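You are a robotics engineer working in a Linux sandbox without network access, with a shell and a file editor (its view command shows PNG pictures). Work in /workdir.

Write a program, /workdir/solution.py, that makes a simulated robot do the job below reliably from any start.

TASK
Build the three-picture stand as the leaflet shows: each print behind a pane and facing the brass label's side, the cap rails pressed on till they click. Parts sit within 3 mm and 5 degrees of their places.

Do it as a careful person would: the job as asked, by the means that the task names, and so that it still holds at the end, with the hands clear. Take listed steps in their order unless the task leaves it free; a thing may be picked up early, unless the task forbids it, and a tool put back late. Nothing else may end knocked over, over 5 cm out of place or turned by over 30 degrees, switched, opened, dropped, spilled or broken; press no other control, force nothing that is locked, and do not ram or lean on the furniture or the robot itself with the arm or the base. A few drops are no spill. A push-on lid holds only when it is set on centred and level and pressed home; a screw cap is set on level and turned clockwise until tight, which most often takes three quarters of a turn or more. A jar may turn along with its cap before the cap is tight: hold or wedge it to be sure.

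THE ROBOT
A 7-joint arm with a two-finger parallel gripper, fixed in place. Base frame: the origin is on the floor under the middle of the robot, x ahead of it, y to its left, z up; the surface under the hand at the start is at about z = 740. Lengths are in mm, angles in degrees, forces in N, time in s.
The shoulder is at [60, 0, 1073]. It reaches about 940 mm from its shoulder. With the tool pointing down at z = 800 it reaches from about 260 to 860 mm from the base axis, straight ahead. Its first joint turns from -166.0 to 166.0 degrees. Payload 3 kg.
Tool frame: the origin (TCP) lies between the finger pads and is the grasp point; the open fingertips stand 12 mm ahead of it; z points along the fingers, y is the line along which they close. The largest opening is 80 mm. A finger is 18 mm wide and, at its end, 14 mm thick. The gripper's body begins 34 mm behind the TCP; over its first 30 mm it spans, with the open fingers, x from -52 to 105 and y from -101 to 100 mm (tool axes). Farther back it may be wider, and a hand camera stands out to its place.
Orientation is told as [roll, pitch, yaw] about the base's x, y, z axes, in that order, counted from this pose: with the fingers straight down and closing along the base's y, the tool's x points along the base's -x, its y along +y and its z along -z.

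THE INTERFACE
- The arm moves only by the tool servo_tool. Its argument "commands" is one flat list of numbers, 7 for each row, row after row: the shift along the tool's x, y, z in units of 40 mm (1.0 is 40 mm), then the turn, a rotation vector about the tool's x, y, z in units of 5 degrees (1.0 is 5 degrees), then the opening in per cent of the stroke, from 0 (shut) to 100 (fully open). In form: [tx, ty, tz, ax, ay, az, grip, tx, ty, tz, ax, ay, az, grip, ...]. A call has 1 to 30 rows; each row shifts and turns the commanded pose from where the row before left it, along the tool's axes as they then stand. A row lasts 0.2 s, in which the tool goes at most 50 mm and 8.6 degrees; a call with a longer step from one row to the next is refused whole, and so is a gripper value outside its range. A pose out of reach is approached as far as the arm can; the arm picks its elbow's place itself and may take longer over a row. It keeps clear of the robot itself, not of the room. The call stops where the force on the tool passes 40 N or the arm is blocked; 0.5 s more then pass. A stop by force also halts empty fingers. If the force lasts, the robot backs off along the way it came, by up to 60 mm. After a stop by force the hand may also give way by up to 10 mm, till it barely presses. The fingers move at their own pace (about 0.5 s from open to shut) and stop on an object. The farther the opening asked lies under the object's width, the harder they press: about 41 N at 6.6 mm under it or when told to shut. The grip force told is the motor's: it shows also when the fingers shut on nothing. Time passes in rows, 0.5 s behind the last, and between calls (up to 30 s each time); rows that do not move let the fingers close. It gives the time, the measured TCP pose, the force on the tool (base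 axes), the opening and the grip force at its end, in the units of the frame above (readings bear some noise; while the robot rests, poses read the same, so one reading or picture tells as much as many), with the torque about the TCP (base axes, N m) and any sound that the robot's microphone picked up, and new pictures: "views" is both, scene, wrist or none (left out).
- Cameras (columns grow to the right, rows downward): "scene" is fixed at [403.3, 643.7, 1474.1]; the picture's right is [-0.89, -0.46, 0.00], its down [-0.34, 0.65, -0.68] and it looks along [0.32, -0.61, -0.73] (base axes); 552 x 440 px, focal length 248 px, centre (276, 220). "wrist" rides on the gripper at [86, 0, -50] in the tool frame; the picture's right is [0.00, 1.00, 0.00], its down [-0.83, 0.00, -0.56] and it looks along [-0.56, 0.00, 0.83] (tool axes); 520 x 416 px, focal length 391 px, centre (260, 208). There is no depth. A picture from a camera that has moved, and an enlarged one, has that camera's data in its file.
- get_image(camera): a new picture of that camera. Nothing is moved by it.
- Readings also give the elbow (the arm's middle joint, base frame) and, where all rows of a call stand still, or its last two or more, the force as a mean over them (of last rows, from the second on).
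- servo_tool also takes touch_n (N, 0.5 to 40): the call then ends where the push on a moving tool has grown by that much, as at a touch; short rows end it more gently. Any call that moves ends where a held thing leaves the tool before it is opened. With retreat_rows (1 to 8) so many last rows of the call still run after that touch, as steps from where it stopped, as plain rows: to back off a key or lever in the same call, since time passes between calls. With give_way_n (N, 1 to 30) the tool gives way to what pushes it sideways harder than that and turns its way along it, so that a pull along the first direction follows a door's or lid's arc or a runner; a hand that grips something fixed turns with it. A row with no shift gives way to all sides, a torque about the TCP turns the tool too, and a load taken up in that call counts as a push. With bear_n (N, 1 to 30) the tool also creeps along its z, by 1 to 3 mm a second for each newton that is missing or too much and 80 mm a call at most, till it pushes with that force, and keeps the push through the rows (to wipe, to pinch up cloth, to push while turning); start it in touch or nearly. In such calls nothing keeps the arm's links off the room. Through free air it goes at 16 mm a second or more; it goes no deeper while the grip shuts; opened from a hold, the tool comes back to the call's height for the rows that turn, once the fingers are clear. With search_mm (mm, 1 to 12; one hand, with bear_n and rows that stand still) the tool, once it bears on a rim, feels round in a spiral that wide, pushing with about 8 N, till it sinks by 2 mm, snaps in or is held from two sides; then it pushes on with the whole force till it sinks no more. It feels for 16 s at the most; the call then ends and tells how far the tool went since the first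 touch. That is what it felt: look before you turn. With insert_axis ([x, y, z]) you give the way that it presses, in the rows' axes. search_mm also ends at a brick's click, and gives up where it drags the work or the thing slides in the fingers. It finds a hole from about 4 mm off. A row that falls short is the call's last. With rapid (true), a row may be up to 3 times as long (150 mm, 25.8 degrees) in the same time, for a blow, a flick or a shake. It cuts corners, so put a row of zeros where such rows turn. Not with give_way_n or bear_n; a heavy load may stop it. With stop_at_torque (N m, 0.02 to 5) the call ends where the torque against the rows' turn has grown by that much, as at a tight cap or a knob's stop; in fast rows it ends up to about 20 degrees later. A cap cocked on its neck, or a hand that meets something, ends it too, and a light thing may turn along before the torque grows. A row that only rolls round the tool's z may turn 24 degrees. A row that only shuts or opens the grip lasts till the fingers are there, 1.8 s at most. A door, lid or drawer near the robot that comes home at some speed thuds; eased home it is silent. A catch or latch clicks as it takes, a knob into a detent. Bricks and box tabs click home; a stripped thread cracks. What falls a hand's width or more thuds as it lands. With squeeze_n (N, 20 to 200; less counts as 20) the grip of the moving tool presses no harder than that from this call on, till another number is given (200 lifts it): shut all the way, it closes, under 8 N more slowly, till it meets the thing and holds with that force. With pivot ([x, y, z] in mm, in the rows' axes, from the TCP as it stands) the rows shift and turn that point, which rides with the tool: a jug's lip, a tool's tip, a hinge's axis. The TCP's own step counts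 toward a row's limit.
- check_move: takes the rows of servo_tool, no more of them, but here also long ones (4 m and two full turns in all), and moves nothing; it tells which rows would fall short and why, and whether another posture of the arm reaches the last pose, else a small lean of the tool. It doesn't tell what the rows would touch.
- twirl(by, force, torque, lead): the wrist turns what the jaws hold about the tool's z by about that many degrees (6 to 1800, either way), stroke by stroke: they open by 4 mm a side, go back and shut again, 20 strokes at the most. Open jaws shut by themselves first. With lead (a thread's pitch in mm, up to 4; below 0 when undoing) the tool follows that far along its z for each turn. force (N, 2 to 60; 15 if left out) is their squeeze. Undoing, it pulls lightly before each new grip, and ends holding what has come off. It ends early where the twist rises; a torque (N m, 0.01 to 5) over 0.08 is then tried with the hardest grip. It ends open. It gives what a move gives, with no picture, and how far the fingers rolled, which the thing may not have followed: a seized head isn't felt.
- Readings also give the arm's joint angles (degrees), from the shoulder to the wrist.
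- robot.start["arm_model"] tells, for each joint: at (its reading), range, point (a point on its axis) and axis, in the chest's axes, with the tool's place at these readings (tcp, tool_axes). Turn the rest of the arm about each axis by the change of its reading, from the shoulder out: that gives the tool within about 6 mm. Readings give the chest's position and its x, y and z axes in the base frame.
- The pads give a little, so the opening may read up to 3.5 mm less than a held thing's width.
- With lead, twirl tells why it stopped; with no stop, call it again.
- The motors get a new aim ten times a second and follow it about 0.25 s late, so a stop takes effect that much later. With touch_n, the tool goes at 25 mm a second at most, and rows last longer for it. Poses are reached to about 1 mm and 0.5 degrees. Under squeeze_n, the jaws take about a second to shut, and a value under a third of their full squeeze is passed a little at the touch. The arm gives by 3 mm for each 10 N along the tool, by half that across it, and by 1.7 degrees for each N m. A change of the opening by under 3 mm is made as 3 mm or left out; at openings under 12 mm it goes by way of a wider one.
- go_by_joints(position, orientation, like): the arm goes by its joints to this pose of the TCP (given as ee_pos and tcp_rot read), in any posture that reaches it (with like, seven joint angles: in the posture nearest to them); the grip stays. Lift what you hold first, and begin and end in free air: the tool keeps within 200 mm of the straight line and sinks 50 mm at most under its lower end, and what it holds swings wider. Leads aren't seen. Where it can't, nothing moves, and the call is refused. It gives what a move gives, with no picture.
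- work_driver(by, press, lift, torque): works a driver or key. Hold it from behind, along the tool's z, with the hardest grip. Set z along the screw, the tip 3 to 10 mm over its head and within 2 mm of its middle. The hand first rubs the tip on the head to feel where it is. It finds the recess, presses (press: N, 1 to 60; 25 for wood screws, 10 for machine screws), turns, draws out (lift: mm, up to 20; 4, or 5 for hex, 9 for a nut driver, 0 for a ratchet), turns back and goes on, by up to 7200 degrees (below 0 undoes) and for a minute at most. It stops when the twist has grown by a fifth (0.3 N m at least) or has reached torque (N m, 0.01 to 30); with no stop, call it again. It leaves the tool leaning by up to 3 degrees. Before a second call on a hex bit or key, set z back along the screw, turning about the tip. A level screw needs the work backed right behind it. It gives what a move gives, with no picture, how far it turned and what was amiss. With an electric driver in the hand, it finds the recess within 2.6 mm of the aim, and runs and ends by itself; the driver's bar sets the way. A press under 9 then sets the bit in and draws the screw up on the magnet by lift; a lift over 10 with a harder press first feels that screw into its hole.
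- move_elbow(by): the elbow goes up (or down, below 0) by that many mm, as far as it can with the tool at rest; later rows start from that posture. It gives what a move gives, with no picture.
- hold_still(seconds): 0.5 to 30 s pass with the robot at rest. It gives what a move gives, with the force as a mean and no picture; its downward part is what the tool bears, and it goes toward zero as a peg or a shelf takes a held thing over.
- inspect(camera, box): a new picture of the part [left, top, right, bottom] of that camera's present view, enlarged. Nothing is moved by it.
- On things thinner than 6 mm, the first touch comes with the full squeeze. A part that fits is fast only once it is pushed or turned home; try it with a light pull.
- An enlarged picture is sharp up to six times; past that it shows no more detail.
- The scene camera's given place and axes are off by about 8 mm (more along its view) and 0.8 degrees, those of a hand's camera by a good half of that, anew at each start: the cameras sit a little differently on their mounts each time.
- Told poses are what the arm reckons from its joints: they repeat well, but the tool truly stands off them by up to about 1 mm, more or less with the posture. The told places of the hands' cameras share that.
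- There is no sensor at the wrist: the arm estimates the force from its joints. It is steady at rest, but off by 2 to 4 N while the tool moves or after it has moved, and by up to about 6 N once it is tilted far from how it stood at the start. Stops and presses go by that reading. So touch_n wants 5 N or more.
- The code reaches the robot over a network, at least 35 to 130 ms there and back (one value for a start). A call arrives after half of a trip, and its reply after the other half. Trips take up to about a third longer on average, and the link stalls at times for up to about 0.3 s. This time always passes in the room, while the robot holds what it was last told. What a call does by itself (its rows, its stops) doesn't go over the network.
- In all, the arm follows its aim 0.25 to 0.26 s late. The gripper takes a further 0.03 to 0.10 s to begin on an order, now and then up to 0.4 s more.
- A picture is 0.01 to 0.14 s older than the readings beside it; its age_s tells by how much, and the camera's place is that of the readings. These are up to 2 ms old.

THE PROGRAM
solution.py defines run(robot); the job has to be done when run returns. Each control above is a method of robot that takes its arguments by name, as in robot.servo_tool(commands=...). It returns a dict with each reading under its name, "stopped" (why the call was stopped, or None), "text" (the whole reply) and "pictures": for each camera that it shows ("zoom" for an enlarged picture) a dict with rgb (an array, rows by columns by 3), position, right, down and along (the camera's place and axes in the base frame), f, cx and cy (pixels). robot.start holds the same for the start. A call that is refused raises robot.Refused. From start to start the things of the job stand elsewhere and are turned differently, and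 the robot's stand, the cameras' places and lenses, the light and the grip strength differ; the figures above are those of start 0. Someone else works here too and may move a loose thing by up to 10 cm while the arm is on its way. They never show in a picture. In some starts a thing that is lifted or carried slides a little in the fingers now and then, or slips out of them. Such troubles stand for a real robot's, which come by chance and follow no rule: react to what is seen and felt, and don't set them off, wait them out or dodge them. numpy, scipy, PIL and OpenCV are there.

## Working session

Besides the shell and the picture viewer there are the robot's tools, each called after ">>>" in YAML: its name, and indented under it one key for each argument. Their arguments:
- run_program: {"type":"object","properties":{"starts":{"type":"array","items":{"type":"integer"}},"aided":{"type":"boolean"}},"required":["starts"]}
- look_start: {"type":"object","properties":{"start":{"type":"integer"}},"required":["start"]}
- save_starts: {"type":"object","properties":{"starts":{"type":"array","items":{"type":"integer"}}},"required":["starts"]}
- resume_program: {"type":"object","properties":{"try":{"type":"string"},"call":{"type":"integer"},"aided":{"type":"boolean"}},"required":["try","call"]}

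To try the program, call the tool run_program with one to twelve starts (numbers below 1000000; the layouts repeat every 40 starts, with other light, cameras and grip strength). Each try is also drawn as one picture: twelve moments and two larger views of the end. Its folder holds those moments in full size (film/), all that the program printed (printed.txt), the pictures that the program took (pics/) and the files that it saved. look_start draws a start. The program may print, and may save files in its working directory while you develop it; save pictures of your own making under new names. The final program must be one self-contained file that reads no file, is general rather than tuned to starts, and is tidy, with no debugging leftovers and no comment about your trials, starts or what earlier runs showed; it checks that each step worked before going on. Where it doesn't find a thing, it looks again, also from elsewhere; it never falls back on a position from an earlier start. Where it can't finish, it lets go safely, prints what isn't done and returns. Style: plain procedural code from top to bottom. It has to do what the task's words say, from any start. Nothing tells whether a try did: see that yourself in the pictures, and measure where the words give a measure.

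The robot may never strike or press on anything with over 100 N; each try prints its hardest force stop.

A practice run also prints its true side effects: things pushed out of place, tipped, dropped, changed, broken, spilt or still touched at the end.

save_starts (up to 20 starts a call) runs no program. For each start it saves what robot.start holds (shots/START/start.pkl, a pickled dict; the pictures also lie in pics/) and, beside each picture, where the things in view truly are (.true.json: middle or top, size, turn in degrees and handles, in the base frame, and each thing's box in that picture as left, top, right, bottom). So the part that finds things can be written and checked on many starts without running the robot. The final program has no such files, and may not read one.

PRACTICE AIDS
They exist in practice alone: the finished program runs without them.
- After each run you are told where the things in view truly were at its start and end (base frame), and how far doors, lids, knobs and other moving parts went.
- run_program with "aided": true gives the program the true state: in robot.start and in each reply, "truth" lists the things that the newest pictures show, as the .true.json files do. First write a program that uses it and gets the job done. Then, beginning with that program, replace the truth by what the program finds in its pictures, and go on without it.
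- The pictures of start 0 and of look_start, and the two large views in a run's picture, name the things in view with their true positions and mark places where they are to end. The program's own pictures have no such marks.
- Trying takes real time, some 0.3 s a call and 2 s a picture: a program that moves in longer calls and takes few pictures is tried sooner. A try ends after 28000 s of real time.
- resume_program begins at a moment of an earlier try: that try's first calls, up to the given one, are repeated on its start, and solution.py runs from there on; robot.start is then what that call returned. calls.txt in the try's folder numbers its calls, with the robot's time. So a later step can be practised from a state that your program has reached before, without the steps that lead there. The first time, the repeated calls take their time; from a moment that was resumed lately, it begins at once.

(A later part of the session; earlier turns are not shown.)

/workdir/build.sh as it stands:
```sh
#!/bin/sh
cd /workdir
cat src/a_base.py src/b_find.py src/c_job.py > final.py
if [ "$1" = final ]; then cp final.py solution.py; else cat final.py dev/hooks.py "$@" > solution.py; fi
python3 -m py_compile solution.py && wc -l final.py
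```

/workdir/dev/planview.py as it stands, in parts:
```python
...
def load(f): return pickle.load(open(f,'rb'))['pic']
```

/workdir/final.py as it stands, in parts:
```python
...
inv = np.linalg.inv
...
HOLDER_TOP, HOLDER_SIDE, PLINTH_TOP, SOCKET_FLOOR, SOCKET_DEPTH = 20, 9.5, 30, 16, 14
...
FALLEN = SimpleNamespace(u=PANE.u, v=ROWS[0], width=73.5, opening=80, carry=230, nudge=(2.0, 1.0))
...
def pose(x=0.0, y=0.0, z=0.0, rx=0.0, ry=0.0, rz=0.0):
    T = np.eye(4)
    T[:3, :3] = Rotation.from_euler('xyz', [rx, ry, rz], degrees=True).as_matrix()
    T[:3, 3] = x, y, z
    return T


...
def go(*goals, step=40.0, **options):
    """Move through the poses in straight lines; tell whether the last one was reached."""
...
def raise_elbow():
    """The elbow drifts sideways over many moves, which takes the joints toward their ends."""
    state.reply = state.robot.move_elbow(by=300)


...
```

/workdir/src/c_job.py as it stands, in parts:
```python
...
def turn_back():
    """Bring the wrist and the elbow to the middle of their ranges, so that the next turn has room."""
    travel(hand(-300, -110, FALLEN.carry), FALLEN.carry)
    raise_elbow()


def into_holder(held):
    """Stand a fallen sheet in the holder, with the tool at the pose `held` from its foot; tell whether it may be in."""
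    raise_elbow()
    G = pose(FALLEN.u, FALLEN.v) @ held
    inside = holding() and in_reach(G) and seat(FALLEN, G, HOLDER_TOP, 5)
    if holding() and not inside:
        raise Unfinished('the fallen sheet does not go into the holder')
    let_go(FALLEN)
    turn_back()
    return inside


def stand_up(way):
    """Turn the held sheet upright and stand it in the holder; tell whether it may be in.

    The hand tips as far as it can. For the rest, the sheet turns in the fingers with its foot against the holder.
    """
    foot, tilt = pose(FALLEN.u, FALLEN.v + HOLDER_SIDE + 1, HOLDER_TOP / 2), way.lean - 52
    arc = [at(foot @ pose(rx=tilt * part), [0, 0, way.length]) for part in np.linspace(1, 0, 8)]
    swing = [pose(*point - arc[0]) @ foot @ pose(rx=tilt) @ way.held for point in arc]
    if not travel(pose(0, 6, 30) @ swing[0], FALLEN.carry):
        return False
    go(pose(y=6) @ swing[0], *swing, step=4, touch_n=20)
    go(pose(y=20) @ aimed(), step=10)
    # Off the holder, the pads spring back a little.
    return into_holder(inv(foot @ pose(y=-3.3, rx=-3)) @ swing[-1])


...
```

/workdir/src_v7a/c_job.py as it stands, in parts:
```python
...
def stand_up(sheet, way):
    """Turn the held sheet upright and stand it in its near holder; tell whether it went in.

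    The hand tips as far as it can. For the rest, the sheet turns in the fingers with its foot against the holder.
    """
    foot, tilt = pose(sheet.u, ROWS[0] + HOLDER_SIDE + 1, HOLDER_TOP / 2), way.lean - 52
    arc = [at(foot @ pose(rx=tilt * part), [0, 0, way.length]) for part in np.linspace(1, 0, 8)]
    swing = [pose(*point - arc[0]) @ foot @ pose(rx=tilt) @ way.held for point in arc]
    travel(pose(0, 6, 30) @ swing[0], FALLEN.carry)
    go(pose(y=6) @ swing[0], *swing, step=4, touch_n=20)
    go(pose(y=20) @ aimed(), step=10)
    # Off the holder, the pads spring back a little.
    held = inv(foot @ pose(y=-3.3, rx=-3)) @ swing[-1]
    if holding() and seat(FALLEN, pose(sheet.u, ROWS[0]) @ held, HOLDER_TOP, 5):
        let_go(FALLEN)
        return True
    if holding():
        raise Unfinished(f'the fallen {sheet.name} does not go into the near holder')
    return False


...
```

>>> run_program:
  starts: [200,201,206,210]

```text
start 200: the program ran to its end; ended at 767 s after 485 calls; force stops 0; side effects: none; picture: runs/117_start200/film.png
truly, at the start (base frame, mm): grooved gilt frame middle [737.0, -180.0, 808.0], turned -90.0 degrees; red flower print middle [628.0, 350.0, 799.0], turned -90.0 degrees; acrylic pane middle [738.0, 460.0, 799.0], turned -90.0 degrees; grooved gilt frame middle [627.0, -180.0, 808.0], turned -90.0 degrees; blue flower print middle [518.0, 350.0, 799.0], turned -90.0 degrees; acrylic pane middle [628.0, 460.0, 799.0], turned -90.0 degrees; grooved gilt frame middle [517.0, -180.0, 808.0], turned -90.0 degrees; yellow flower print middle [738.0, 350.0, 799.0], turned -90.0 degrees; acrylic pane middle [518.0, 460.0, 799.0], turned -90.0 degrees; brass pillar middle [707.0, -290.0, 810.0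], turned -90.0 degrees; brass pillar middle [607.0, -290.0, 810.0], turned -90.0 degrees; cap rail middle [528.0, 216.0, 756.0], turned 107.0 degrees; cap rail middle [539.0, 64.0, 756.0], turned 57.0 degrees; cap rail middle [532.0, -58.0, 756.0], turned -38.0 degrees
truly, at the end (base frame, mm): grooved gilt frame middle [682.0, 187.0, 824.0], turned -90.0 degrees; red flower print middle [685.0, 187.0, 832.0], turned -90.0 degrees; acrylic pane middle [680.0, -18.0, 832.0], turned -90.0 degrees; grooved gilt frame middle [682.0, 85.0, 824.0], turned -90.0 degrees; blue flower print middle [685.0, 85.0, 832.0], turned -90.0 degrees; acrylic pane middle [680.0, 187.0, 832.0], turned -90.0 degrees; grooved gilt frame middle [682.0, -17.0, 824.0], turned -90.0 degrees; yellow flower print middle [685.0, -18.0, 832.0], turned -90.0 degrees; acrylic pane middle [680.0, 85.0, 832.0], turned -90.0 degrees; brass pillar middle [682.0, -85.0, 826.0], turned -90.0 degrees; brass pillar middle [682.0, 255.0, 826.0], turned -90.0 degrees; cap rail middle [682.0, 187.0, 883.0], turned 90.0 degrees; cap rail middle [682.0, 85.0, 883.0], turned 90.0 degrees; cap rail middle [682.0, -17.0, 883.0], turned 90.0 degrees; mantel job board middle [627.0, 85.0, 754.0], turned -90.0 degrees; walnut plinth middle [682.0, 85.0, 764.0], turned -90.0 degrees
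The stand is built.
J [ -57  -15  -24   50  -53   14 -126] [ 59  70  65 157  14  73  85]
t302 sheet lower 93.02
t305 sheet lower 93.02
t308 sheet lower 92.32
t311 sheet lower 93.62
t315 sheet lower 92.22
t318 sheet lower 92.12

start 201: the program ran to its end; ended at 776 s after 489 calls; force stops 0; side effects: none; picture: runs/117_start201/film.png
truly, at the start (base frame, mm): grooved gilt frame middle [719.0, 394.0, 808.0], turned -45.0 degrees; red flower print middle [268.0, 692.0, 799.0], turned -45.0 degrees; acrylic pane middle [268.0, 847.0, 799.0], turned -45.0 degrees; grooved gilt frame middle [641.0, 316.0, 808.0], turned -45.0 degrees; blue flower print middle [190.0, 614.0, 799.0], turned -45.0 degrees; acrylic pane middle [190.0, 770.0, 799.0], turned -45.0 degrees; grooved gilt frame middle [564.0, 238.0, 808.0], turned -45.0 degrees; yellow flower print middle [345.0, 770.0, 799.0], turned -45.0 degrees; acrylic pane middle [112.0, 692.0, 799.0], turned -45.0 degrees; brass pillar middle [776.0, 295.0, 810.0], turned -45.0 degrees; brass pillar middle [705.0, 224.0, 810.0], turned -45.0 degrees; cap rail middle [302.0, 528.0, 756.0], turned -41.0 degrees; cap rail middle [402.0, 408.0, 756.0], turned -141.0 degrees; cap rail middle [479.0, 351.0, 756.0], turned -43.0 degrees; mantel job board middle [454.0, 503.0, 754.0], turned -45.0 degrees; walnut plinth middle [493.0, 542.0, 764.0], turned -45.0 degrees
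truly, at the end (base frame, mm): grooved gilt frame middle [421.0, 615.0, 824.0], turned -45.0 degrees; red flower print middle [422.0, 616.0, 832.0], turned -45.0 degrees; acrylic pane middle [564.0, 469.0, 832.0], turned -45.0 degrees; grooved gilt frame middle [493.0, 542.0, 824.0], turned -45.0 degrees; blue flower print middle [495.0, 544.0, 832.0], turned -45.0 degrees; acrylic pane middle [419.0, 613.0, 832.0], turned -45.0 degrees; grooved gilt frame middle [565.0, 470.0, 824.0], turned -45.0 degrees; yellow flower print middle [567.0, 472.0, 832.0], turned -45.0 degrees; acrylic pane middle [492.0, 541.0, 832.0], turned -45.0 degrees; brass pillar middle [613.0, 422.0, 826.0], turned -45.0 degrees; brass pillar middle [373.0, 663.0, 826.0], turned -45.0 degrees; cap rail middle [421.0, 615.0, 883.0], turned -45.0 degrees; cap rail middle [493.0, 542.0, 883.0], turned -45.0 degrees; cap rail middle [565.0, 470.0, 883.0], turned -45.0 degrees; mantel job board middle [454.0, 504.0, 754.0], turned -45.0 degrees; walnut plinth middle [493.0, 543.0, 764.0], turned -45.0 degrees
The stand is built.
J [  13   -4  -39   41  -34    7 -134] [126  87  67 146  81  79  68]
t486 sheet lower 45.05
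t490 sheet lower 44.85

start 206: the program ran to its end; ended at 737 s after 463 calls; force stops 0; side effects: none; picture: runs/117_start206/film.png
truly, at the start (base frame, mm): grooved gilt frame middle [380.0, 637.0, 808.0], turned 0.0 degrees; red flower print middle [-150.0, 528.0, 799.0], turned 0.0 degrees; acrylic pane middle [-260.0, 638.0, 799.0], turned 0.0 degrees; grooved gilt frame middle [380.0, 527.0, 808.0], turned 0.0 degrees; blue flower print middle [-150.0, 418.0, 799.0], turned 0.0 degrees; acrylic pane middle [-260.0, 528.0, 799.0], turned 0.0 degrees; grooved gilt frame middle [380.0, 417.0, 808.0], turned 0.0 degrees; yellow flower print middle [-150.0, 638.0, 799.0], turned 0.0 degrees; acrylic pane middle [-260.0, 418.0, 799.0], turned 0.0 degrees; brass pillar middle [490.0, 607.0, 810.0], turned 0.0 degrees; brass pillar middle [490.0, 507.0, 810.0], turned 0.0 degrees; cap rail middle [-10.0, 437.0, 756.0], turned 4.0 degrees; cap rail middle [104.0, 450.0, 756.0], turned -178.0 degrees; cap rail middle [240.0, 437.0, 756.0], turned 2.0 degrees
truly, at the end (base frame, mm): grooved gilt frame middle [13.0, 582.0, 824.0], turned 0.0 degrees; red flower print middle [13.0, 585.0, 832.0], turned 0.0 degrees; acrylic pane middle [217.0, 580.0, 832.0], turned 0.0 degrees; grooved gilt frame middle [115.0, 582.0, 824.0], turned 0.0 degrees; blue flower print middle [115.0, 585.0, 832.0], turned 0.0 degrees; acrylic pane middle [14.0, 580.0, 832.0], turned 0.0 degrees; grooved gilt frame middle [217.0, 582.0, 824.0], turned 0.0 degrees; yellow flower print middle [217.0, 585.0, 832.0], turned 0.0 degrees; acrylic pane middle [115.0, 580.0, 832.0], turned 0.0 degrees; brass pillar middle [285.0, 582.0, 826.0], turned 0.0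 degrees; brass pillar middle [-55.0, 582.0, 826.0], turned 0.0 degrees; cap rail middle [13.0, 582.0, 883.0], turned 0.0 degrees; cap rail middle [115.0, 582.0, 883.0], turned -180.0 degrees; cap rail middle [217.0, 582.0, 883.0], turned 0.0 degrees; mantel job board middle [115.0, 527.0, 754.0], turned 0.0 degrees; walnut plinth middle [115.0, 582.0, 764.0], turned 0.0 degrees
The stand is built.
J [ -12  -16   -4   75  -86   15 -130] [106  81 114 156  14  94  88]
t424 sheet ['out of reach, approached as far as the arm can: row 14 (row ']

start 210: the program ran to its end; ended at 776 s after 484 calls; force stops 0; side effects: none; picture: runs/117_start210/film.png
truly, at the start (base frame, mm): grooved gilt frame middle [613.0, 358.0, 808.0], turned -45.0 degrees; red flower print middle [161.0, 656.0, 799.0], turned -45.0 degrees; acrylic pane middle [161.0, 812.0, 799.0], turned -45.0 degrees; grooved gilt frame middle [535.0, 281.0, 808.0], turned -45.0 degrees; blue flower print middle [84.0, 579.0, 799.0], turned -45.0 degrees; acrylic pane middle [84.0, 734.0, 799.0], turned -45.0 degrees; grooved gilt frame middle [458.0, 203.0, 808.0], turned -45.0 degrees; yellow flower print middle [239.0, 734.0, 799.0], turned -45.0 degrees; acrylic pane middle [6.0, 656.0, 799.0], turned -45.0 degrees; brass pillar middle [670.0, 260.0, 810.0], turned -45.0 degrees; brass pillar middle [599.0, 189.0, 810.0], turned -45.0 degrees; cap rail middle [196.0, 493.0, 756.0], turned -41.0 degrees; cap rail middle [284.0, 404.0, 756.0], turned -48.0 degrees; cap rail middle [361.0, 322.0, 756.0], turned 15.0 degrees; mantel job board middle [348.0, 468.0, 754.0], turned -45.0 degrees; walnut plinth middle [387.0, 507.0, 764.0], turned -45.0 degrees
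truly, at the end (base frame, mm): grooved gilt frame middle [315.0, 579.0, 824.0], turned -45.0 degrees; red flower print middle [316.0, 581.0, 832.0], turned -45.0 degrees; acrylic pane middle [457.0, 434.0, 832.0], turned -45.0 degrees; grooved gilt frame middle [387.0, 507.0, 824.0], turned -45.0 degrees; blue flower print middle [389.0, 509.0, 832.0], turned -45.0 degrees; acrylic pane middle [313.0, 578.0, 832.0], turned -45.0 degrees; grooved gilt frame middle [459.0, 436.0, 824.0], turned -45.0 degrees; yellow flower print middle [460.0, 437.0, 832.0], turned -45.0 degrees; acrylic pane middle [386.0, 506.0, 832.0], turned -45.0 degrees; brass pillar middle [507.0, 387.0, 826.0], turned -45.0 degrees; brass pillar middle [267.0, 628.0, 826.0], turned -45.0 degrees; cap rail middle [315.0, 579.0, 883.0], turned -45.0 degrees; cap rail middle [387.0, 507.0, 883.0], turned -45.0 degrees; cap rail middle [459.0, 436.0, 883.0], turned 135.0 degrees; mantel job board middle [348.0, 468.0, 754.0], turned -45.0 degrees; walnut plinth middle [387.0, 507.0, 764.0], turned -45.0 degrees
The stand is built.
J [  18  -25  -20   52  -34   11 -120] [102  72  49 165  10  68  74]
t335 sheet lower 92.99
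t338 sheet lower 93.09
t340 sheet lower 92.79
t534 sheet lower 45.09
t538 sheet lower 45.69
t541 sheet lower 45.49
t576 frame lower 6.99
t579 frame lower 8.39
```

```bash
cd /workdir && for s in 200 210; do echo == $s; grep -n "FORCED\|seat print\|in_groove\|take print\|!!" runs/117_start$s/log.txt | cut -c1-190 | head -50; done; grep -n -B6 -A8 "out of reach" runs/117_start206/log.txt | cut -c1-200
```

```text
== 200
33:[132 #89]    take print [-264.7 -165.    70.    -0.     0.     0. ] -> True tool [-264.2 -165.8   94.6   -0.    -0.3    0.3] F [-0.4 -1.   0.9] w 1.4
34:[132 #89] FORCED front groove
37:[145 #93]    seat print [  0.   -2.2 103.   -0.    0.    0. ] 93.00 2 -> True 
38:[154 #101]    in_groove 0.00 2.20 -> False 
39:[157 #104]    in_groove 0 -2.20 -> True 
40:[169 #113]    take print [  0.   -2.2 103.   -0.    0.    0. ] -> True tool [ -0.5  -2.6 129.    0.2  -0.1   0.1] F [ 0.1 -1.1 -0.5] w 1.4
43:[178 #116]    seat print [-264.7 -165.    70.    -0.     0.     0. ] 20 2 -> True 
46:[198 #132]    take print [-265.4 -165.    70.    -0.     0.     0. ] -> True tool [-265.1 -164.8   95.5   -0.     0.1    0.2] F [ 0.3 -0.4  0.3] w 1.4
49:[211 #136]    seat print [  0.    2.2 103.   -0.    0.    0. ] 93.00 2 -> True 
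50:[218 #141]    in_groove 0.00 2.20 -> True 
55:[235 #155]    take print [-264.8  -55.    70.    -0.     0.     0. ] -> True tool [-264.7  -54.8   95.2    0.1    0.     0.1] F [-0.5 -0.3  0.1] w 1.4
56:[235 #155] FORCED front groove
59:[247 #159]    seat print [-102.    -2.2  103.    -0.     0.     0. ] 93.00 2 -> True 
60:[257 #167]    in_groove -102.00 2.20 -> False 
61:[260 #170]    in_groove -102 -2.20 -> True 
62:[269 #175]    take print [-102.    -2.2  103.    -0.     0.     0. ] -> True tool [-101.1   -2.2  127.6   -0.1    0.     0.2] F [-1.2 -0.6 -1. ] w 1.4
65:[277 #178]    seat print [-264.8  -55.    70.    -0.     0.     0. ] 20 2 -> True 
68:[293 #188]    take print [-263.7  -55.    70.    -0.     0.     0. ] -> True tool [-263.6  -55.4   94.2    0.4   -0.2    0.2] F [ 0.2 -0.3  0.6] w 1.4
83:[324 #210]    seat print [-102.     2.2  103.    -0.     0.     0. ] 93.00 2 -> True 
84:[331 #215]    in_groove -102.00 2.20 -> True 
89:[344 #224]    take print [-264.9   55.    70.    -0.     0.     0. ] -> True tool [-264.8   54.7   94.8    0.2    0.1    0. ] F [-0.7 -0.6  0.6] w 1.4
90:[344 #224] FORCED front groove
93:[358 #229]    seat print [102.   -2.2 103.   -0.    0.    0. ] 93.00 2 -> True 
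94:[368 #237]    in_groove 102.00 2.20 -> False 
95:[370 #240]    in_groove 102 -2.20 -> True 
96:[379 #245]    take print [102.   -2.2 103.   -0.    0.    0. ] -> True tool [101.8  -2.  127.9  -0.   -0.1   0. ] F [-1.2 -1.2 -0.2] w 1.4
99:[388 #248]    seat print [-264.9   55.    70.    -0.     0.     0. ] 20 2 -> True 
102:[405 #259]    take print [-265.   55.   70.   -0.    0.    0.] -> True tool [-264.8   55.    94.9   -0.2   -0.2    0. ] F [-0.3 -0.8  0.2] w 1.4
105:[421 #267]    seat print [102.    2.2 103.   -0.    0.    0. ] 93.00 2 -> True 
106:[428 #272]    in_groove 102.00 2.20 -> True 
114:[463 #294]    in_groove 0.00 -2.20 -> True 
122:[493 #311]    in_groove -102.00 -2.20 -> True 
136:[553 #347]    in_groove 102.00 -2.20 -> True 
148:[578 #366]       !! ['heard: snap']
160:[611 #388]       !! ['heard: snap']
174:[649 #410]       !! ['heard: snap']
== 210
33:[139 #97]    take print [-264.6 -165.    70.    -0.     0.     0. ] -> True tool [-264.7 -165.5   94.9    0.1    0.    -0.1] F [-2.3  1.5 -1.1] w 1.4
34:[139 #97] FORCED front groove
37:[152 #101]    seat print [  0.   -2.2 103.   -0.    0.    0. ] 93.00 2 -> True 
38:[161 #109]    in_groove 0.00 2.20 -> False 
39:[164 #112]    in_groove 0 -2.20 -> True 
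40:[172 #116]    take print [  0.   -2.2 103.   -0.    0.    0. ] -> True tool [ -0.4  -2.2 127.7   0.3   0.    0.1] F [-2.4 -0.6 -1. ] w 1.4
43:[180 #119]    seat print [-264.6 -165.    70.    -0.     0.     0. ] 20 2 -> True 
46:[197 #130]    take print [-265.3 -165.    70.    -0.     0.     0. ] -> True tool [-265.  -165.    94.8    0.1    0.    -0.1] F [0. 0. 0.] w 1.4
49:[211 #135]    seat print [  0.    2.2 103.   -0.    0.    0. ] 93.00 2 -> True 
50:[218 #140]    in_groove 0.00 2.20 -> True 
55:[231 #148]    take print [-264.8  -55.    70.    -0.     0.     0. ] -> True tool [-265.1  -55.3   94.9    0.4    0.    -0.1] F [-1.3 -0.8 -0.8] w 1.4
56:[231 #148] FORCED front groove
59:[243 #152]    seat print [-102.    -2.2  103.    -0.     0.     0. ] 93.00 2 -> True 
60:[253 #160]    in_groove -102.00 2.20 -> False 
61:[256 #163]    in_groove -102 -2.20 -> True 
62:[265 #168]    take print [-102.    -2.2  103.    -0.     0.     0. ] -> True tool [-101.4   -2.6  127.6    0.1    0.1    0.2] F [-0.6  0.1 -0.1] w 1.4
65:[274 #172]    seat print [-264.8  -55.    70.    -0.     0.     0. ] 20 2 -> True 
68:[292 #184]    take print [-263.9  -55.    70.    -0.     0.     0. ] -> True tool [-263.8  -55.4   94.4    0.1    0.1   -0.1] F [-1.1  0.1 -1.1] w 1.4
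71:[305 #189]    seat print [-102.     2.2  103.    -0.     0.     0. ] 93.00 2 -> True 
72:[312 #194]    in_groove -102.00 2.20 -> True 
77:[326 #204]    take print [-264.9   55.    70.    -0.     0.     0. ] -> True tool [-265.1   55.1   95.3    0.3    0.2    0.1] F [-1.4 -1.4 -0.6] w 1.4
78:[326 #204] FORCED front groove
87:[347 #214]    seat print [102.   -2.2 103.   -0.    0.    0. ] 93.00 2 -> True 
88:[357 #222]    in_groove 102.00 2.20 -> False 
89:[359 #225]    in_groove 102 -2.20 -> True 
90:[368 #230]    take print [102.   -2.2 103.   -0.    0.    0. ] -> True tool [101.6  -2.8 127.4  -0.2   0.4  -0. ] F [ 1.6  0.6 -0.8] w 1.4
93:[377 #233]    seat print [-264.9   55.    70.    -0.     0.     0. ] 20 2 -> True 
96:[394 #244]    take print [-264.2   55.    70.    -0.     0.     0. ] -> True tool [-264.1   55.    94.8   -0.3    0.3    0.1] F [-3.3 -0.6 -3.2] w 1.4
99:[410 #251]    seat print [102.    2.2 103.   -0.    0.    0. ] 93.00 2 -> True 
100:[416 #256]    in_groove 102.00 2.20 -> True 
108:[450 #275]    in_groove 0.00 -2.20 -> True 
116:[483 #295]    in_groove -102.00 -2.20 -> True 
136:[552 #338]    in_groove 102.00 -2.20 -> True 
151:[583 #362]       !! ['heard: snap']
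164:[617 #386]       !! ['heard: snap']
178:[658 #411]       !! ['heard: snap']
91-[411 #252]    feel_down [102.    2.2 100.   -0.    0.    0. ] 7 -> 2.36 tool [102.1   1.9 102.4  -0.1   0.1  -0.2] F [ 1.7 -0.1  0.5] w 1.5
92-[411 #252]    lower print [102.    2.2 103.   -0.    0.    0. ] 138.00 -> -0.64 tool [102.1   1.9 102.4  -0.1   0.1  -0.2] F [ 1.7 -0.1  0.5] w 1.5
93-[411 #252]    seat print [102.    2.2 103.   -0.    0.    0. ] 93.00 2 -> True 
94-[417 #257]    in_groove 102.00 2.20 -> True 
95-[417 #257]    slide_in_sheet print -265 55 None -> 102 
96-[417 #257] >> slide_in_sheet pane -375 -165 0
97:[418 #259]       !! ['out of reach, approached as far as the arm can: row 14 (row 14: the arm would meet the rob']
98-[425 #261]    match_edges [-375. -165.    0.    0.    0.    0.] -> ([-374.8 -163.     0.     0.     0.     0. ], 0.61) 
99-[436 #268]    take pane [-374.8 -165.    70.    -0.     0.     0. ] -> True tool [-375.  -165.3   94.8   -0.    -0.1   -0.2] F [-0.3  0.3 -1.5] w 1.5
100-[447 #272]    feel_down [  0.   -2.2 148.   -0.    0.    0. ] 7 -> -0.54 tool [  0.4  -2.4 147.5  -0.1  -0.1  -0.2] F [ 0.7 -0.   0.2] w 1.5
101-[447 #272]    lower pane [  0.   -2.2 151.   -0.    0.    0. ] 90.00 -> -3.54 tool [  0.4  -2.4 147.5  -0.1  -0.1  -0.2] F [ 0.7 -0.   0.2] w 1.5
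102-[447 #272]    seat pane [  0.   -2.2 151.   -0.    0.    0. ] 45.00 2 -> True 
103-[454 #277]    in_groove 0.00 -2.20 -> True 
104-[454 #277]    slide_in_sheet pane -375 -165 0 -> 0 
105-[454 #277] >> slide_in_sheet pane -375 -55 -102
```

```bash
cd /workdir && ./build.sh dev/ncyc.py
```

```text
1066 final.py
```

>>> run_program:
  starts: [206,216,166,203]
  aided: true

```text
start 206: the program ran to its end; ended at 412 s after 239 calls; force stops 0; side effects: none; picture: runs/118_start206/film.png
truly, at the start (base frame, mm): grooved gilt frame middle [380.0, 637.0, 808.0], turned 0.0 degrees; red flower print middle [-150.0, 528.0, 799.0], turned 0.0 degrees; acrylic pane middle [-260.0, 638.0, 799.0], turned 0.0 degrees; grooved gilt frame middle [380.0, 527.0, 808.0], turned 0.0 degrees; blue flower print middle [-150.0, 418.0, 799.0], turned 0.0 degrees; acrylic pane middle [-260.0, 528.0, 799.0], turned 0.0 degrees; grooved gilt frame middle [380.0, 417.0, 808.0], turned 0.0 degrees; yellow flower print middle [-150.0, 638.0, 799.0], turned 0.0 degrees; acrylic pane middle [-260.0, 418.0, 799.0], turned 0.0 degrees; brass pillar middle [490.0, 607.0, 810.0], turned 0.0 degrees; brass pillar middle [490.0, 507.0, 810.0], turned 0.0 degrees; cap rail middle [-10.0, 437.0, 756.0], turned 4.0 degrees; cap rail middle [104.0, 450.0, 756.0], turned -178.0 degrees; cap rail middle [240.0, 437.0, 756.0], turned 2.0 degrees
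truly, at the end (base frame, mm): grooved gilt frame middle [13.0, 582.0, 824.0], turned 0.0 degrees; red flower print middle [13.0, 585.0, 832.0], turned 0.0 degrees; acrylic pane middle [217.0, 580.0, 832.0], turned 0.0 degrees; grooved gilt frame middle [115.0, 582.0, 824.0], turned 0.0 degrees; blue flower print middle [115.0, 584.0, 832.0], turned 0.0 degrees; acrylic pane middle [8.0, 438.0, 765.0], turned -175.0 degrees; grooved gilt frame middle [217.0, 582.0, 824.0], turned 0.0 degrees; yellow flower print middle [218.0, 585.0, 832.0], turned 0.0 degrees; acrylic pane middle [114.0, 580.0, 832.0], turned 0.0 degrees; brass pillar middle [490.0, 607.0, 810.0], turned 0.0 degrees; brass pillar middle [490.0, 507.0, 810.0], turned 0.0 degrees; cap rail middle [-10.0, 437.0, 756.0], turned 4.0 degrees; cap rail middle [104.0, 450.0, 756.0], turned -178.0 degrees; cap rail middle [240.0, 437.0, 756.0], turned 2.0 degrees; mantel job board middle [115.0, 527.0, 754.0], turned 0.0 degrees; walnut plinth middle [115.0, 582.0, 764.0], turned 0.0 degrees
FAIL drop5 at[-275  -64   21][ 0.6 -0.8  0. ] g(80,30,1,G) take1/73.3 | t389 sheet seat False oor 1 nudges 0
Stopped: the fallen sheet does not go into the holder. Not done: prints and panes, cap rails, pillars.
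J [ -16  -16    6   81 -128   26 -122] [ 87  82 116 156  14  95 119]
t390 sheet ['out of reach, approached as far as the arm can: row 1 (row 1']

start 216: the program ran to its end; ended at 795 s after 490 calls; force stops 0; side effects: none; picture: runs/118_start216/film.png
truly, at the start (base frame, mm): grooved gilt frame middle [637.0, -180.0, 808.0], turned -90.0 degrees; red flower print middle [528.0, 350.0, 799.0], turned -90.0 degrees; acrylic pane middle [638.0, 460.0, 799.0], turned -90.0 degrees; grooved gilt frame middle [527.0, -180.0, 808.0], turned -90.0 degrees; blue flower print middle [418.0, 350.0, 799.0], turned -90.0 degrees; acrylic pane middle [528.0, 460.0, 799.0], turned -90.0 degrees; grooved gilt frame middle [417.0, -180.0, 808.0], turned -90.0 degrees; yellow flower print middle [638.0, 350.0, 799.0], turned -90.0 degrees; acrylic pane middle [418.0, 460.0, 799.0], turned -90.0 degrees; brass pillar middle [607.0, -290.0, 810.0], turned -90.0 degrees; brass pillar middle [507.0, -290.0, 810.0], turned -90.0 degrees; cap rail middle [434.0, 218.0, 756.0], turned 87.0 degrees; cap rail middle [437.0, 85.0, 756.0], turned -93.0 degrees; cap rail middle [437.0, -40.0, 756.0], turned -88.0 degrees; mantel job board middle [527.0, 85.0, 754.0], turned -90.0 degrees; walnut plinth middle [582.0, 85.0, 764.0], turned -90.0 degrees
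truly, at the end (base frame, mm): grooved gilt frame middle [582.0, 188.0, 824.0], turned -90.0 degrees; red flower print middle [584.0, 188.0, 832.0], turned -90.0 degrees; acrylic pane middle [547.0, 369.0, 786.0], turned 179.0 degrees; grooved gilt frame middle [582.0, 86.0, 824.0], turned -90.0 degrees; blue flower print middle [584.0, 85.0, 832.0], turned -90.0 degrees; acrylic pane middle [580.0, 187.0, 832.0], turned -90.0 degrees; grooved gilt frame middle [582.0, -17.0, 824.0], turned -90.0 degrees; yellow flower print middle [585.0, -17.0, 832.0], turned -90.0 degrees; acrylic pane middle [580.0, 86.0, 832.0], turned -90.0 degrees; brass pillar middle [607.0, -290.0, 810.0], turned -90.0 degrees; brass pillar middle [507.0, -290.0, 810.0], turned -90.0 degrees; cap rail middle [434.0, 218.0, 756.0], turned 87.0 degrees; cap rail middle [437.0, 85.0, 756.0], turned -93.0 degrees; cap rail middle [437.0, -40.0, 756.0], turned -88.0 degrees; mantel job board middle [527.0, 85.0, 754.0], turned -90.0 degrees; walnut plinth middle [582.0, 85.0, 764.0], turned -90.0 degrees
OK drop6 at[-280   -8   12][-0.  -1.   0.2] g(74,30,1,G) take1/73.4 up1 | oor 0 nudges 0
IN HOLDER drop8 | oor 0 nudges 0
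IN HOLDER drop7 | oor 0 nudges 0
FAIL at[-274   -1   27][-0.  -0.6  0.8] g(80,30,1,G) take0/80.1 | oor 0 nudges 0
Stopped: the fallen pane was not found. Not done: prints and panes, cap rails, pillars.
J [ -49  -39  -55   75  -76   11 -146] [114  60  71 172  24  71 120]

start 166: the program ran to its end; ended at 418 s after 266 calls; force stops 0; side effects: none; picture: runs/118_start166/film.png
truly, at the start (base frame, mm): grooved gilt frame middle [380.0, 637.0, 808.0], turned 0.0 degrees; red flower print middle [-150.0, 528.0, 799.0], turned 0.0 degrees; acrylic pane middle [-260.0, 638.0, 799.0], turned 0.0 degrees; grooved gilt frame middle [380.0, 527.0, 808.0], turned 0.0 degrees; blue flower print middle [-150.0, 418.0, 799.0], turned 0.0 degrees; acrylic pane middle [-260.0, 528.0, 799.0], turned 0.0 degrees; grooved gilt frame middle [380.0, 417.0, 808.0], turned 0.0 degrees; yellow flower print middle [-150.0, 638.0, 799.0], turned 0.0 degrees; acrylic pane middle [-260.0, 418.0, 799.0], turned 0.0 degrees; brass pillar middle [490.0, 607.0, 810.0], turned 0.0 degrees; brass pillar middle [490.0, 507.0, 810.0], turned 0.0 degrees; cap rail middle [-10.0, 437.0, 756.0], turned 4.0 degrees; cap rail middle [104.0, 450.0, 756.0], turned -178.0 degrees; cap rail middle [240.0, 437.0, 756.0], turned 2.0 degrees; walnut plinth middle [115.0, 582.0, 764.0], turned 0.0 degrees; mantel job board middle [115.0, 527.0, 754.0], turned 0.0 degrees
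truly, at the end (base frame, mm): grooved gilt frame middle [13.0, 582.0, 824.0], turned 0.0 degrees; red flower print middle [14.0, 585.0, 832.0], turned 0.0 degrees; acrylic pane middle [-56.0, 600.0, 828.0], turned 6.0 degrees; grooved gilt frame middle [115.0, 582.0, 824.0], turned 0.0 degrees; blue flower print middle [115.0, 584.0, 832.0], turned 0.0 degrees; acrylic pane middle [13.0, 580.0, 832.0], turned 0.0 degrees; grooved gilt frame middle [218.0, 582.0, 824.0], turned 0.0 degrees; yellow flower print middle [218.0, 585.0, 832.0], turned 0.0 degrees; acrylic pane middle [115.0, 580.0, 832.0], turned 0.0 degrees; brass pillar middle [490.0, 607.0, 810.0], turned 0.0 degrees; brass pillar middle [490.0, 507.0, 810.0], turned 0.0 degrees; cap rail middle [-10.0, 437.0, 756.0], turned 4.0 degrees; cap rail middle [104.0, 450.0, 756.0], turned -178.0 degrees; cap rail middle [240.0, 437.0, 756.0], turned 2.0 degrees; mantel job board middle [115.0, 527.0, 754.0], turned 0.0 degrees; walnut plinth middle [115.0, 582.0, 764.0], turned 0.0 degrees
FAIL drop9 | oor 2 nudges 0
Stopped: the fallen pane was not found. Not done: prints and panes, cap rails, pillars.
J [ -67  -30  -39   83  -87   28 -135] [116  82 155 156  30  95 119]

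start 203: the program ran to its end; ended at 782 s after 519 calls; force stops 0; side effects: none; picture: runs/118_start203/film.png
truly, at the start (base frame, mm): grooved gilt frame middle [578.0, 323.0, 808.0], turned -45.0 degrees; red flower print middle [126.0, 621.0, 799.0], turned -45.0 degrees; acrylic pane middle [126.0, 777.0, 799.0], turned -45.0 degrees; grooved gilt frame middle [500.0, 245.0, 808.0], turned -45.0 degrees; blue flower print middle [48.0, 543.0, 799.0], turned -45.0 degrees; acrylic pane middle [48.0, 699.0, 799.0], turned -45.0 degrees; grooved gilt frame middle [422.0, 168.0, 808.0], turned -45.0 degrees; yellow flower print middle [204.0, 699.0, 799.0], turned -45.0 degrees; acrylic pane middle [-29.0, 621.0, 799.0], turned -45.0 degrees; brass pillar middle [634.0, 224.0, 810.0], turned -45.0 degrees; brass pillar middle [564.0, 153.0, 810.0], turned -45.0 degrees; cap rail middle [161.0, 457.0, 756.0], turned -41.0 degrees; cap rail middle [258.0, 359.0, 756.0], turned 133.0 degrees; cap rail middle [337.0, 281.0, 756.0], turned -43.0 degrees; walnut plinth middle [351.0, 472.0, 764.0], turned -45.0 degrees; mantel job board middle [313.0, 433.0, 754.0], turned -45.0 degrees
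truly, at the end (base frame, mm): grooved gilt frame middle [279.0, 544.0, 824.0], turned -45.0 degrees; red flower print middle [281.0, 545.0, 832.0], turned -45.0 degrees; acrylic pane middle [422.0, 398.0, 832.0], turned -45.0 degrees; grooved gilt frame middle [351.0, 472.0, 824.0], turned -45.0 degrees; blue flower print middle [353.0, 473.0, 832.0], turned -45.0 degrees; acrylic pane middle [278.0, 542.0, 832.0], turned -45.0 degrees; grooved gilt frame middle [424.0, 400.0, 824.0], turned -45.0 degrees; yellow flower print middle [425.0, 402.0, 832.0], turned -45.0 degrees; acrylic pane middle [350.0, 470.0, 832.0], turned -45.0 degrees; brass pillar middle [634.0, 224.0, 810.0], turned -45.0 degrees; brass pillar middle [564.0, 153.0, 810.0], turned -45.0 degrees; cap rail middle [160.0, 457.0, 756.0], turned -41.0 degrees; cap rail middle [258.0, 358.0, 756.0], turned 133.0 degrees; cap rail middle [337.0, 281.0, 756.0], turned -43.0 degrees; mantel job board middle [312.0, 433.0, 754.0], turned -45.0 degrees; walnut plinth middle [351.0, 472.0, 764.0], turned -45.0 degrees
OK drop5 at[-320 -104   13][-0.1  1.   0.2] g(72,30,1,G) take1/73.3 up1 | oor 0 nudges 0
OK drop5 at[-315  -87   14][0.  1.  0.3] g(58,0,1,p) take1/72.9 laid at[-320 -165   22][-1. -0. -0.] g(80,30,1,G) take1/73.5 up1 | oor 0 nudges 6
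OK drop8 at[-235  -41   19][-0.2  0.9 -0.3] g(8,0,1,p) take0/80.0 at[-235  -40   19][-0.2  0.9 -0.3] g(12,-10,1,p) take1/73.1 laid at[-320 -164   21][-1.  0.  0.] g(80,30,1,G) take1/73.3 up1 | oor 0 nudges 0
Stopped: enough. Not done: cap rails, pillars.
J [  -7  -34  -34   57  -72   13 -111] [137  69  76 173  18  76 118]
```

```bash
cd /workdir && tail -22 runs/118_start206/log.txt | cut -c1-260; tail -25 runs/118_start206/calls.txt | cut -c1-220; python3 -c "
import numpy as np
np.set_printoptions(suppress=True,linewidth=200,precision=0)
print(np.load('runs/118_start206/joints.npy')[-22:])"
```

```text
[260 #158] >> slide_in_sheet pane -375 -55 -102
[267 #162]    match_edges [-375.  -55.    0.    0.    0.    0.] -> ([-375.4  -52.5    0.     0.     0.     0.2], 0.60) d021 truth acrylic pane [-374.9  -54.    49.5   -0.     2. ]
[279 #170]    take pane [-375.4  -55.    70.    -0.     0.     0. ] -> True tool [-374.7  -54.7   94.8   -0.1    0.     0.1] F [ 0.3 -0.8 -2.8] w 1.5
[279 #171]       !! ['heard: thud']
[287 #175]    match_edges [-375.  -55.    0.    0.    0.    0.] -> ([-376.4  -56.     0.     0.     0.    -1.2], 0.18) d022 truth acrylic pane [-274.9  -64.    20.5   36.    90. ]
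[290 #178]    match_edges [-375.  -55.    0.    0.    0.    0.] -> ([-368.   -56.9    0.     0.     0.    -0.5], 0.18) d023 truth acrylic pane [-274.9  -64.    20.5   36.    90. ]
[294 #181]    match_edges [-375.  -55.    0.    0.    0.    0.] -> ([-393.1  -60.7    0.     0.     0.     0.6], 0.22) d024 truth acrylic pane [-374.8   56.    49.5   -0.     2. ]
[294 #181] >> slide_in_sheet pane -375 55 102
[298 #185]    match_edges [-375.   55.    0.    0.    0.    0.] -> ([-375.3   57.3    0.     0.     0.     0. ], 0.69) d025 truth acrylic pane [-374.8   56.    49.5   -0.     2. ]
[308 #190]    take pane [-375.3   55.    70.    -0.     0.     0. ] -> True tool [-375.6   54.4   95.    -0.1    0.    -0.4] F [ 1.4 -0.1 -1.3] w 1.5
[319 #194]    feel_down [102.   -2.2 148.   -0.    0.    0. ] 7 -> 0.03 tool [101.7  -2.9 148.   -0.1   0.   -0.4] F [-0.9  0.4 -0.4] w 1.5
[319 #194]    lower pane [102.   -2.2 151.   -0.    0.    0. ] 90.00 -> -2.97 tool [101.7  -2.9 148.   -0.1   0.   -0.4] F [-0.9  0.4 -0.4] w 1.5
[319 #194]    seat pane [102.   -2.2 151.   -0.    0.    0. ] 45.00 2 -> True 
[325 #199]    in_groove 102.00 -2.20 -> True 
[325 #199]    slide_in_sheet pane -375 55 102 -> 102 
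[354 #218]   ## at[-275  -64   21][ 0.6 -0.8  0. ]
[354 #219]   ## g(80,30,1,G)
[368 #225]    take fallen [-255.8  -90.3   25.1   -0.2  -29.8  126.4] -> True tool [-255.9  -90.5   49.9   -0.   -29.9  126.1] F [ 1.3 -0.5 -2. ] w 73.3
[368 #225]   ## take1/73.3
[388 #233]       !! ['out of reach, approached as far as the arm can: row 5 (row 5: the arm would meet the robot']
[389 #233]    seat fallen [-375.  -169.2   83.8   -0.    41.   -90. ] 20 5 -> False 
[389 #234]       !! ['out of reach, approached as far as the arm can: row 1 (row 1: the arm would meet the robot']
215 349.2 s get_image
216 352.8 s servo_tool
217 353.8 s servo_tool
218 353.8 s get_image
219 355.3 s check_move
220 361.4 s servo_tool
221 362.2 s servo_tool
222 362.9 s servo_tool
223 365.5 s servo_tool
224 366.7 s servo_tool
225 367.8 s servo_tool
226 373.0 s servo_tool
227 374.1 s move_elbow
228 379.7 s servo_tool
229 385.1 s servo_tool
230 386.0 s servo_tool
231 387.6 s move_elbow
232 387.6 s check_move
233 389.2 s servo_tool
234 390.0 s servo_tool
235 396.5 s servo_tool
236 403.1 s servo_tool
237 408.0 s servo_tool
238 409.1 s servo_tool
239 411.7 s servo_tool
[[ 349.   63.   21.   56.  125.  -25.   45.   96.]
 [ 353.   34.   32.   78.  131.  -42.   50.   -0.]
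 [ 354.   34.   31.   78.  131.  -42.   50.   -0.]
 [ 361.   34.   55.   62.  136. -117.   26. -119.]
 [ 362.   34.   55.   62.  136. -117.   26. -119.]
 [ 363.   34.   55.   62.  136. -117.   26. -119.]
 [ 366.   40.   62.   58.  130. -121.   27. -118.]
 [ 367.   40.   62.   58.  130. -121.   27. -118.]
 [ 368.   38.   59.   60.  132. -117.   27. -120.]
 [ 373.   40.   22.   80.  127.  -28.   53.  -43.]
 [ 374.   45.   14.   73.  128.  -17.   50.  -50.]
 [ 380.   49.   77.   82.  136. -125.   81.  102.]
 [ 385.   49.   77.   80.  140. -128.   82.  107.]
 [ 386.   50.   77.   79.  137. -127.   80.  105.]
 [ 388.   62.   44.   66.  134. -113.   54.  119.]
 [ 389.   38.   31.   95.  140.  -93.   51.  108.]
 [ 390.   38.   31.   96.  140.  -93.   51.  107.]
 [ 396.   24.   37.   92.  148.  -94.   44.   97.]
 [ 403.   15.   42.   80.  149.  -92.   40.   80.]
 [ 408.   12.   46.   72.  147.  -87.   40.   66.]
 [ 409.   12.   46.   72.  147.  -88.   40.   66.]
 [ 412.  -16.   58.  107.  140.  -57.   76.  -10.]]
```

```bash
cd /workdir && python3 - <<'E'
p='src/c_job.py'; s=open(p).read()
old='''    raise_elbow()
    G = pose(FALLEN.u, FALLEN.v) @ held
    inside ='''
new='''    G = pose(FALLEN.u, FALLEN.v) @ held
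    inside ='''
assert old in s; s=s.replace(old,new)
old='''    return into_holder(inv(foot @ pose(y=-3.3, rx=-3)) @ swing[-1])
'''
new='''    held = inv(foot @ pose(y=-3.3, rx=-3)) @ swing[-1]
    go(pose(FALLEN.u, FALLEN.v, HOLDER_TOP + 45) @ held, step=20)
    return into_holder(held)
'''
assert old in s; s=s.replace(old,new)
open(p,'w').write(s)
E
./build.sh dev/ncyc.py
```

```text
1067 final.py
```

>>> run_program:
  starts: [206,202,203]
  aided: true

```text
start 206: the program ran to its end; ended at 594 s after 384 calls; force stops 0; side effects: none; picture: runs/119_start206/film.png
truly, at the start (base frame, mm): grooved gilt frame middle [380.0, 637.0, 808.0], turned 0.0 degrees; red flower print middle [-150.0, 528.0, 799.0], turned 0.0 degrees; acrylic pane middle [-260.0, 638.0, 799.0], turned 0.0 degrees; grooved gilt frame middle [380.0, 527.0, 808.0], turned 0.0 degrees; blue flower print middle [-150.0, 418.0, 799.0], turned 0.0 degrees; acrylic pane middle [-260.0, 528.0, 799.0], turned 0.0 degrees; grooved gilt frame middle [380.0, 417.0, 808.0], turned 0.0 degrees; yellow flower print middle [-150.0, 638.0, 799.0], turned 0.0 degrees; acrylic pane middle [-260.0, 418.0, 799.0], turned 0.0 degrees; brass pillar middle [490.0, 607.0, 810.0], turned 0.0 degrees; brass pillar middle [490.0, 507.0, 810.0], turned 0.0 degrees; cap rail middle [-10.0, 437.0, 756.0], turned 4.0 degrees; cap rail middle [104.0, 450.0, 756.0], turned -178.0 degrees; cap rail middle [240.0, 437.0, 756.0], turned 2.0 degrees
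truly, at the end (base frame, mm): grooved gilt frame middle [13.0, 582.0, 824.0], turned 0.0 degrees; red flower print middle [14.0, 585.0, 832.0], turned 0.0 degrees; acrylic pane middle [217.0, 580.0, 832.0], turned 0.0 degrees; grooved gilt frame middle [115.0, 582.0, 824.0], turned 0.0 degrees; blue flower print middle [115.0, 585.0, 832.0], turned 0.0 degrees; acrylic pane middle [-260.0, 417.0, 799.0], turned 0.0 degrees; grooved gilt frame middle [217.0, 582.0, 824.0], turned 0.0 degrees; yellow flower print middle [217.0, 584.0, 832.0], turned 0.0 degrees; acrylic pane middle [115.0, 580.0, 832.0], turned 0.0 degrees; brass pillar middle [490.0, 607.0, 810.0], turned 0.0 degrees; brass pillar middle [490.0, 507.0, 810.0], turned 0.0 degrees; cap rail middle [-10.0, 437.0, 756.0], turned 4.0 degrees; cap rail middle [104.0, 450.0, 756.0], turned -178.0 degrees; cap rail middle [240.0, 437.0, 756.0], turned 2.0 degrees; mantel job board middle [115.0, 527.0, 754.0], turned 0.0 degrees; walnut plinth middle [115.0, 582.0, 764.0], turned 0.0 degrees
OK drop5 at[-307    4   12][-0.1  1.   0.2] g(72,20,1,G) take1/73.3 up1 | oor 3 nudges 2
FAIL drop8 | oor 2 nudges 0
Stopped: the fallen pane was not found. Not done: prints and panes, cap rails, pillars.
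J [   5  -26    3   82 -130   26 -122] [105  82 115 156  15  96 119]

start 202: the program ran to its end; ended at 796 s after 507 calls; force stops 0; side effects: none; picture: runs/119_start202/film.png
truly, at the start (base frame, mm): grooved gilt frame middle [613.0, 288.0, 808.0], turned -45.0 degrees; red flower print middle [161.0, 586.0, 799.0], turned -45.0 degrees; acrylic pane middle [161.0, 741.0, 799.0], turned -45.0 degrees; grooved gilt frame middle [535.0, 210.0, 808.0], turned -45.0 degrees; blue flower print middle [84.0, 508.0, 799.0], turned -45.0 degrees; acrylic pane middle [84.0, 664.0, 799.0], turned -45.0 degrees; grooved gilt frame middle [457.0, 132.0, 808.0], turned -45.0 degrees; yellow flower print middle [239.0, 664.0, 799.0], turned -45.0 degrees; acrylic pane middle [6.0, 586.0, 799.0], turned -45.0 degrees; brass pillar middle [670.0, 189.0, 810.0], turned -45.0 degrees; brass pillar middle [599.0, 118.0, 810.0], turned -45.0 degrees; cap rail middle [176.0, 428.0, 756.0], turned -161.0 degrees; cap rail middle [284.0, 334.0, 756.0], turned -48.0 degrees; cap rail middle [386.0, 225.0, 756.0], turned 102.0 degrees; walnut plinth middle [387.0, 436.0, 764.0], turned -45.0 degrees; mantel job board middle [348.0, 397.0, 754.0], turned -45.0 degrees
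truly, at the end (base frame, mm): grooved gilt frame middle [315.0, 509.0, 824.0], turned -45.0 degrees; red flower print middle [317.0, 510.0, 832.0], turned -45.0 degrees; acrylic pane middle [458.0, 363.0, 832.0], turned 135.0 degrees; grooved gilt frame middle [387.0, 437.0, 824.0], turned -45.0 degrees; blue flower print middle [388.0, 438.0, 832.0], turned -45.0 degrees; acrylic pane middle [313.0, 507.0, 832.0], turned -45.0 degrees; grooved gilt frame middle [459.0, 364.0, 824.0], turned -45.0 degrees; yellow flower print middle [461.0, 366.0, 832.0], turned -45.0 degrees; acrylic pane middle [385.0, 435.0, 832.0], turned -45.0 degrees; cap rail middle [176.0, 428.0, 756.0], turned -161.0 degrees; cap rail middle [284.0, 334.0, 756.0], turned -48.0 degrees; cap rail middle [386.0, 225.0, 756.0], turned 102.0 degrees; mantel job board middle [348.0, 397.0, 754.0], turned -45.0 degrees; walnut plinth middle [387.0, 436.0, 764.0], turned -45.0 degrees; leaflet middle [576.0, 582.0, 873.0], turned -42.0 degrees
OK drop8 at[-314   -8    1][-1. -0. -0.] g(70,0,1,p) take1/72.8 laid at[-320 -165   21][-1. -0. -0.] g(80,30,1,G) take1/73.1 up1 | oor 0 nudges 2
OK drop4 at[-322   16   14][0.1 1.  0.2] g(60,0,1,p) take1/72.8 laid at[-319 -165   21][-1. -0. -0.] g(80,30,1,G) take1/73.4 up1 | oor 0 nudges 0
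OK drop7 at[-230   15   13][0.  1.  0.2] g(92,10,1,p) take1/72.8 laid at[-320 -164   21][-1.  0.  0.] g(80,30,1,G) take1/73.4 up1 | oor 0 nudges 0
Stopped: enough. Not done: cap rails, pillars.
J [ -26  -30  -59   71  -79   10 -110] [151  66  87 168  26  75 119]

start 203: the program ran to its end; ended at 561 s after 374 calls; force stops 0; side effects: none; picture: runs/119_start203/film.png
truly, at the start (base frame, mm): grooved gilt frame middle [578.0, 323.0, 808.0], turned -45.0 degrees; red flower print middle [126.0, 621.0, 799.0], turned -45.0 degrees; acrylic pane middle [126.0, 777.0, 799.0], turned -45.0 degrees; grooved gilt frame middle [500.0, 245.0, 808.0], turned -45.0 degrees; blue flower print middle [48.0, 543.0, 799.0], turned -45.0 degrees; acrylic pane middle [48.0, 699.0, 799.0], turned -45.0 degrees; grooved gilt frame middle [422.0, 168.0, 808.0], turned -45.0 degrees; yellow flower print middle [204.0, 699.0, 799.0], turned -45.0 degrees; acrylic pane middle [-29.0, 621.0, 799.0], turned -45.0 degrees; brass pillar middle [634.0, 224.0, 810.0], turned -45.0 degrees; brass pillar middle [564.0, 153.0, 810.0], turned -45.0 degrees; cap rail middle [161.0, 457.0, 756.0], turned -41.0 degrees; cap rail middle [258.0, 359.0, 756.0], turned 133.0 degrees; cap rail middle [337.0, 281.0, 756.0], turned -43.0 degrees; walnut plinth middle [351.0, 472.0, 764.0], turned -45.0 degrees; mantel job board middle [313.0, 433.0, 754.0], turned -45.0 degrees
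truly, at the end (base frame, mm): grooved gilt frame middle [280.0, 543.0, 824.0], turned -45.0 degrees; red flower print middle [281.0, 545.0, 832.0], turned -45.0 degrees; acrylic pane middle [423.0, 397.0, 832.0], turned -45.0 degrees; grooved gilt frame middle [352.0, 471.0, 824.0], turned -45.0 degrees; blue flower print middle [354.0, 473.0, 832.0], turned -45.0 degrees; acrylic pane middle [135.0, 645.0, 786.0], turned -157.0 degrees; grooved gilt frame middle [425.0, 399.0, 824.0], turned -45.0 degrees; yellow flower print middle [426.0, 400.0, 832.0], turned -45.0 degrees; acrylic pane middle [351.0, 469.0, 832.0], turned -45.0 degrees; brass pillar middle [635.0, 223.0, 810.0], turned -45.0 degrees; brass pillar middle [564.0, 152.0, 810.0], turned -45.0 degrees; cap rail middle [161.0, 457.0, 756.0], turned -41.0 degrees; cap rail middle [259.0, 358.0, 756.0], turned 133.0 degrees; cap rail middle [338.0, 280.0, 756.0], turned -43.0 degrees; mantel job board middle [313.0, 432.0, 754.0], turned -45.0 degrees; walnut plinth middle [352.0, 471.0, 764.0], turned -45.0 degrees
OK drop5 at[-256   16   14][0.  1.  0.3] g(80,30,1,G) take1/73.5 up1 | oor 0 nudges 0
IN HOLDER drop9 | oor 0 nudges 0
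FAIL  | oor 0 nudges 0
FAIL  | oor 0 nudges 0
Stopped: the fallen pane was not found. Not done: prints and panes, cap rails, pillars.
J [ -17  -35  -33   57  -68   18 -109] [136  65  81 173  12  71 118]
```

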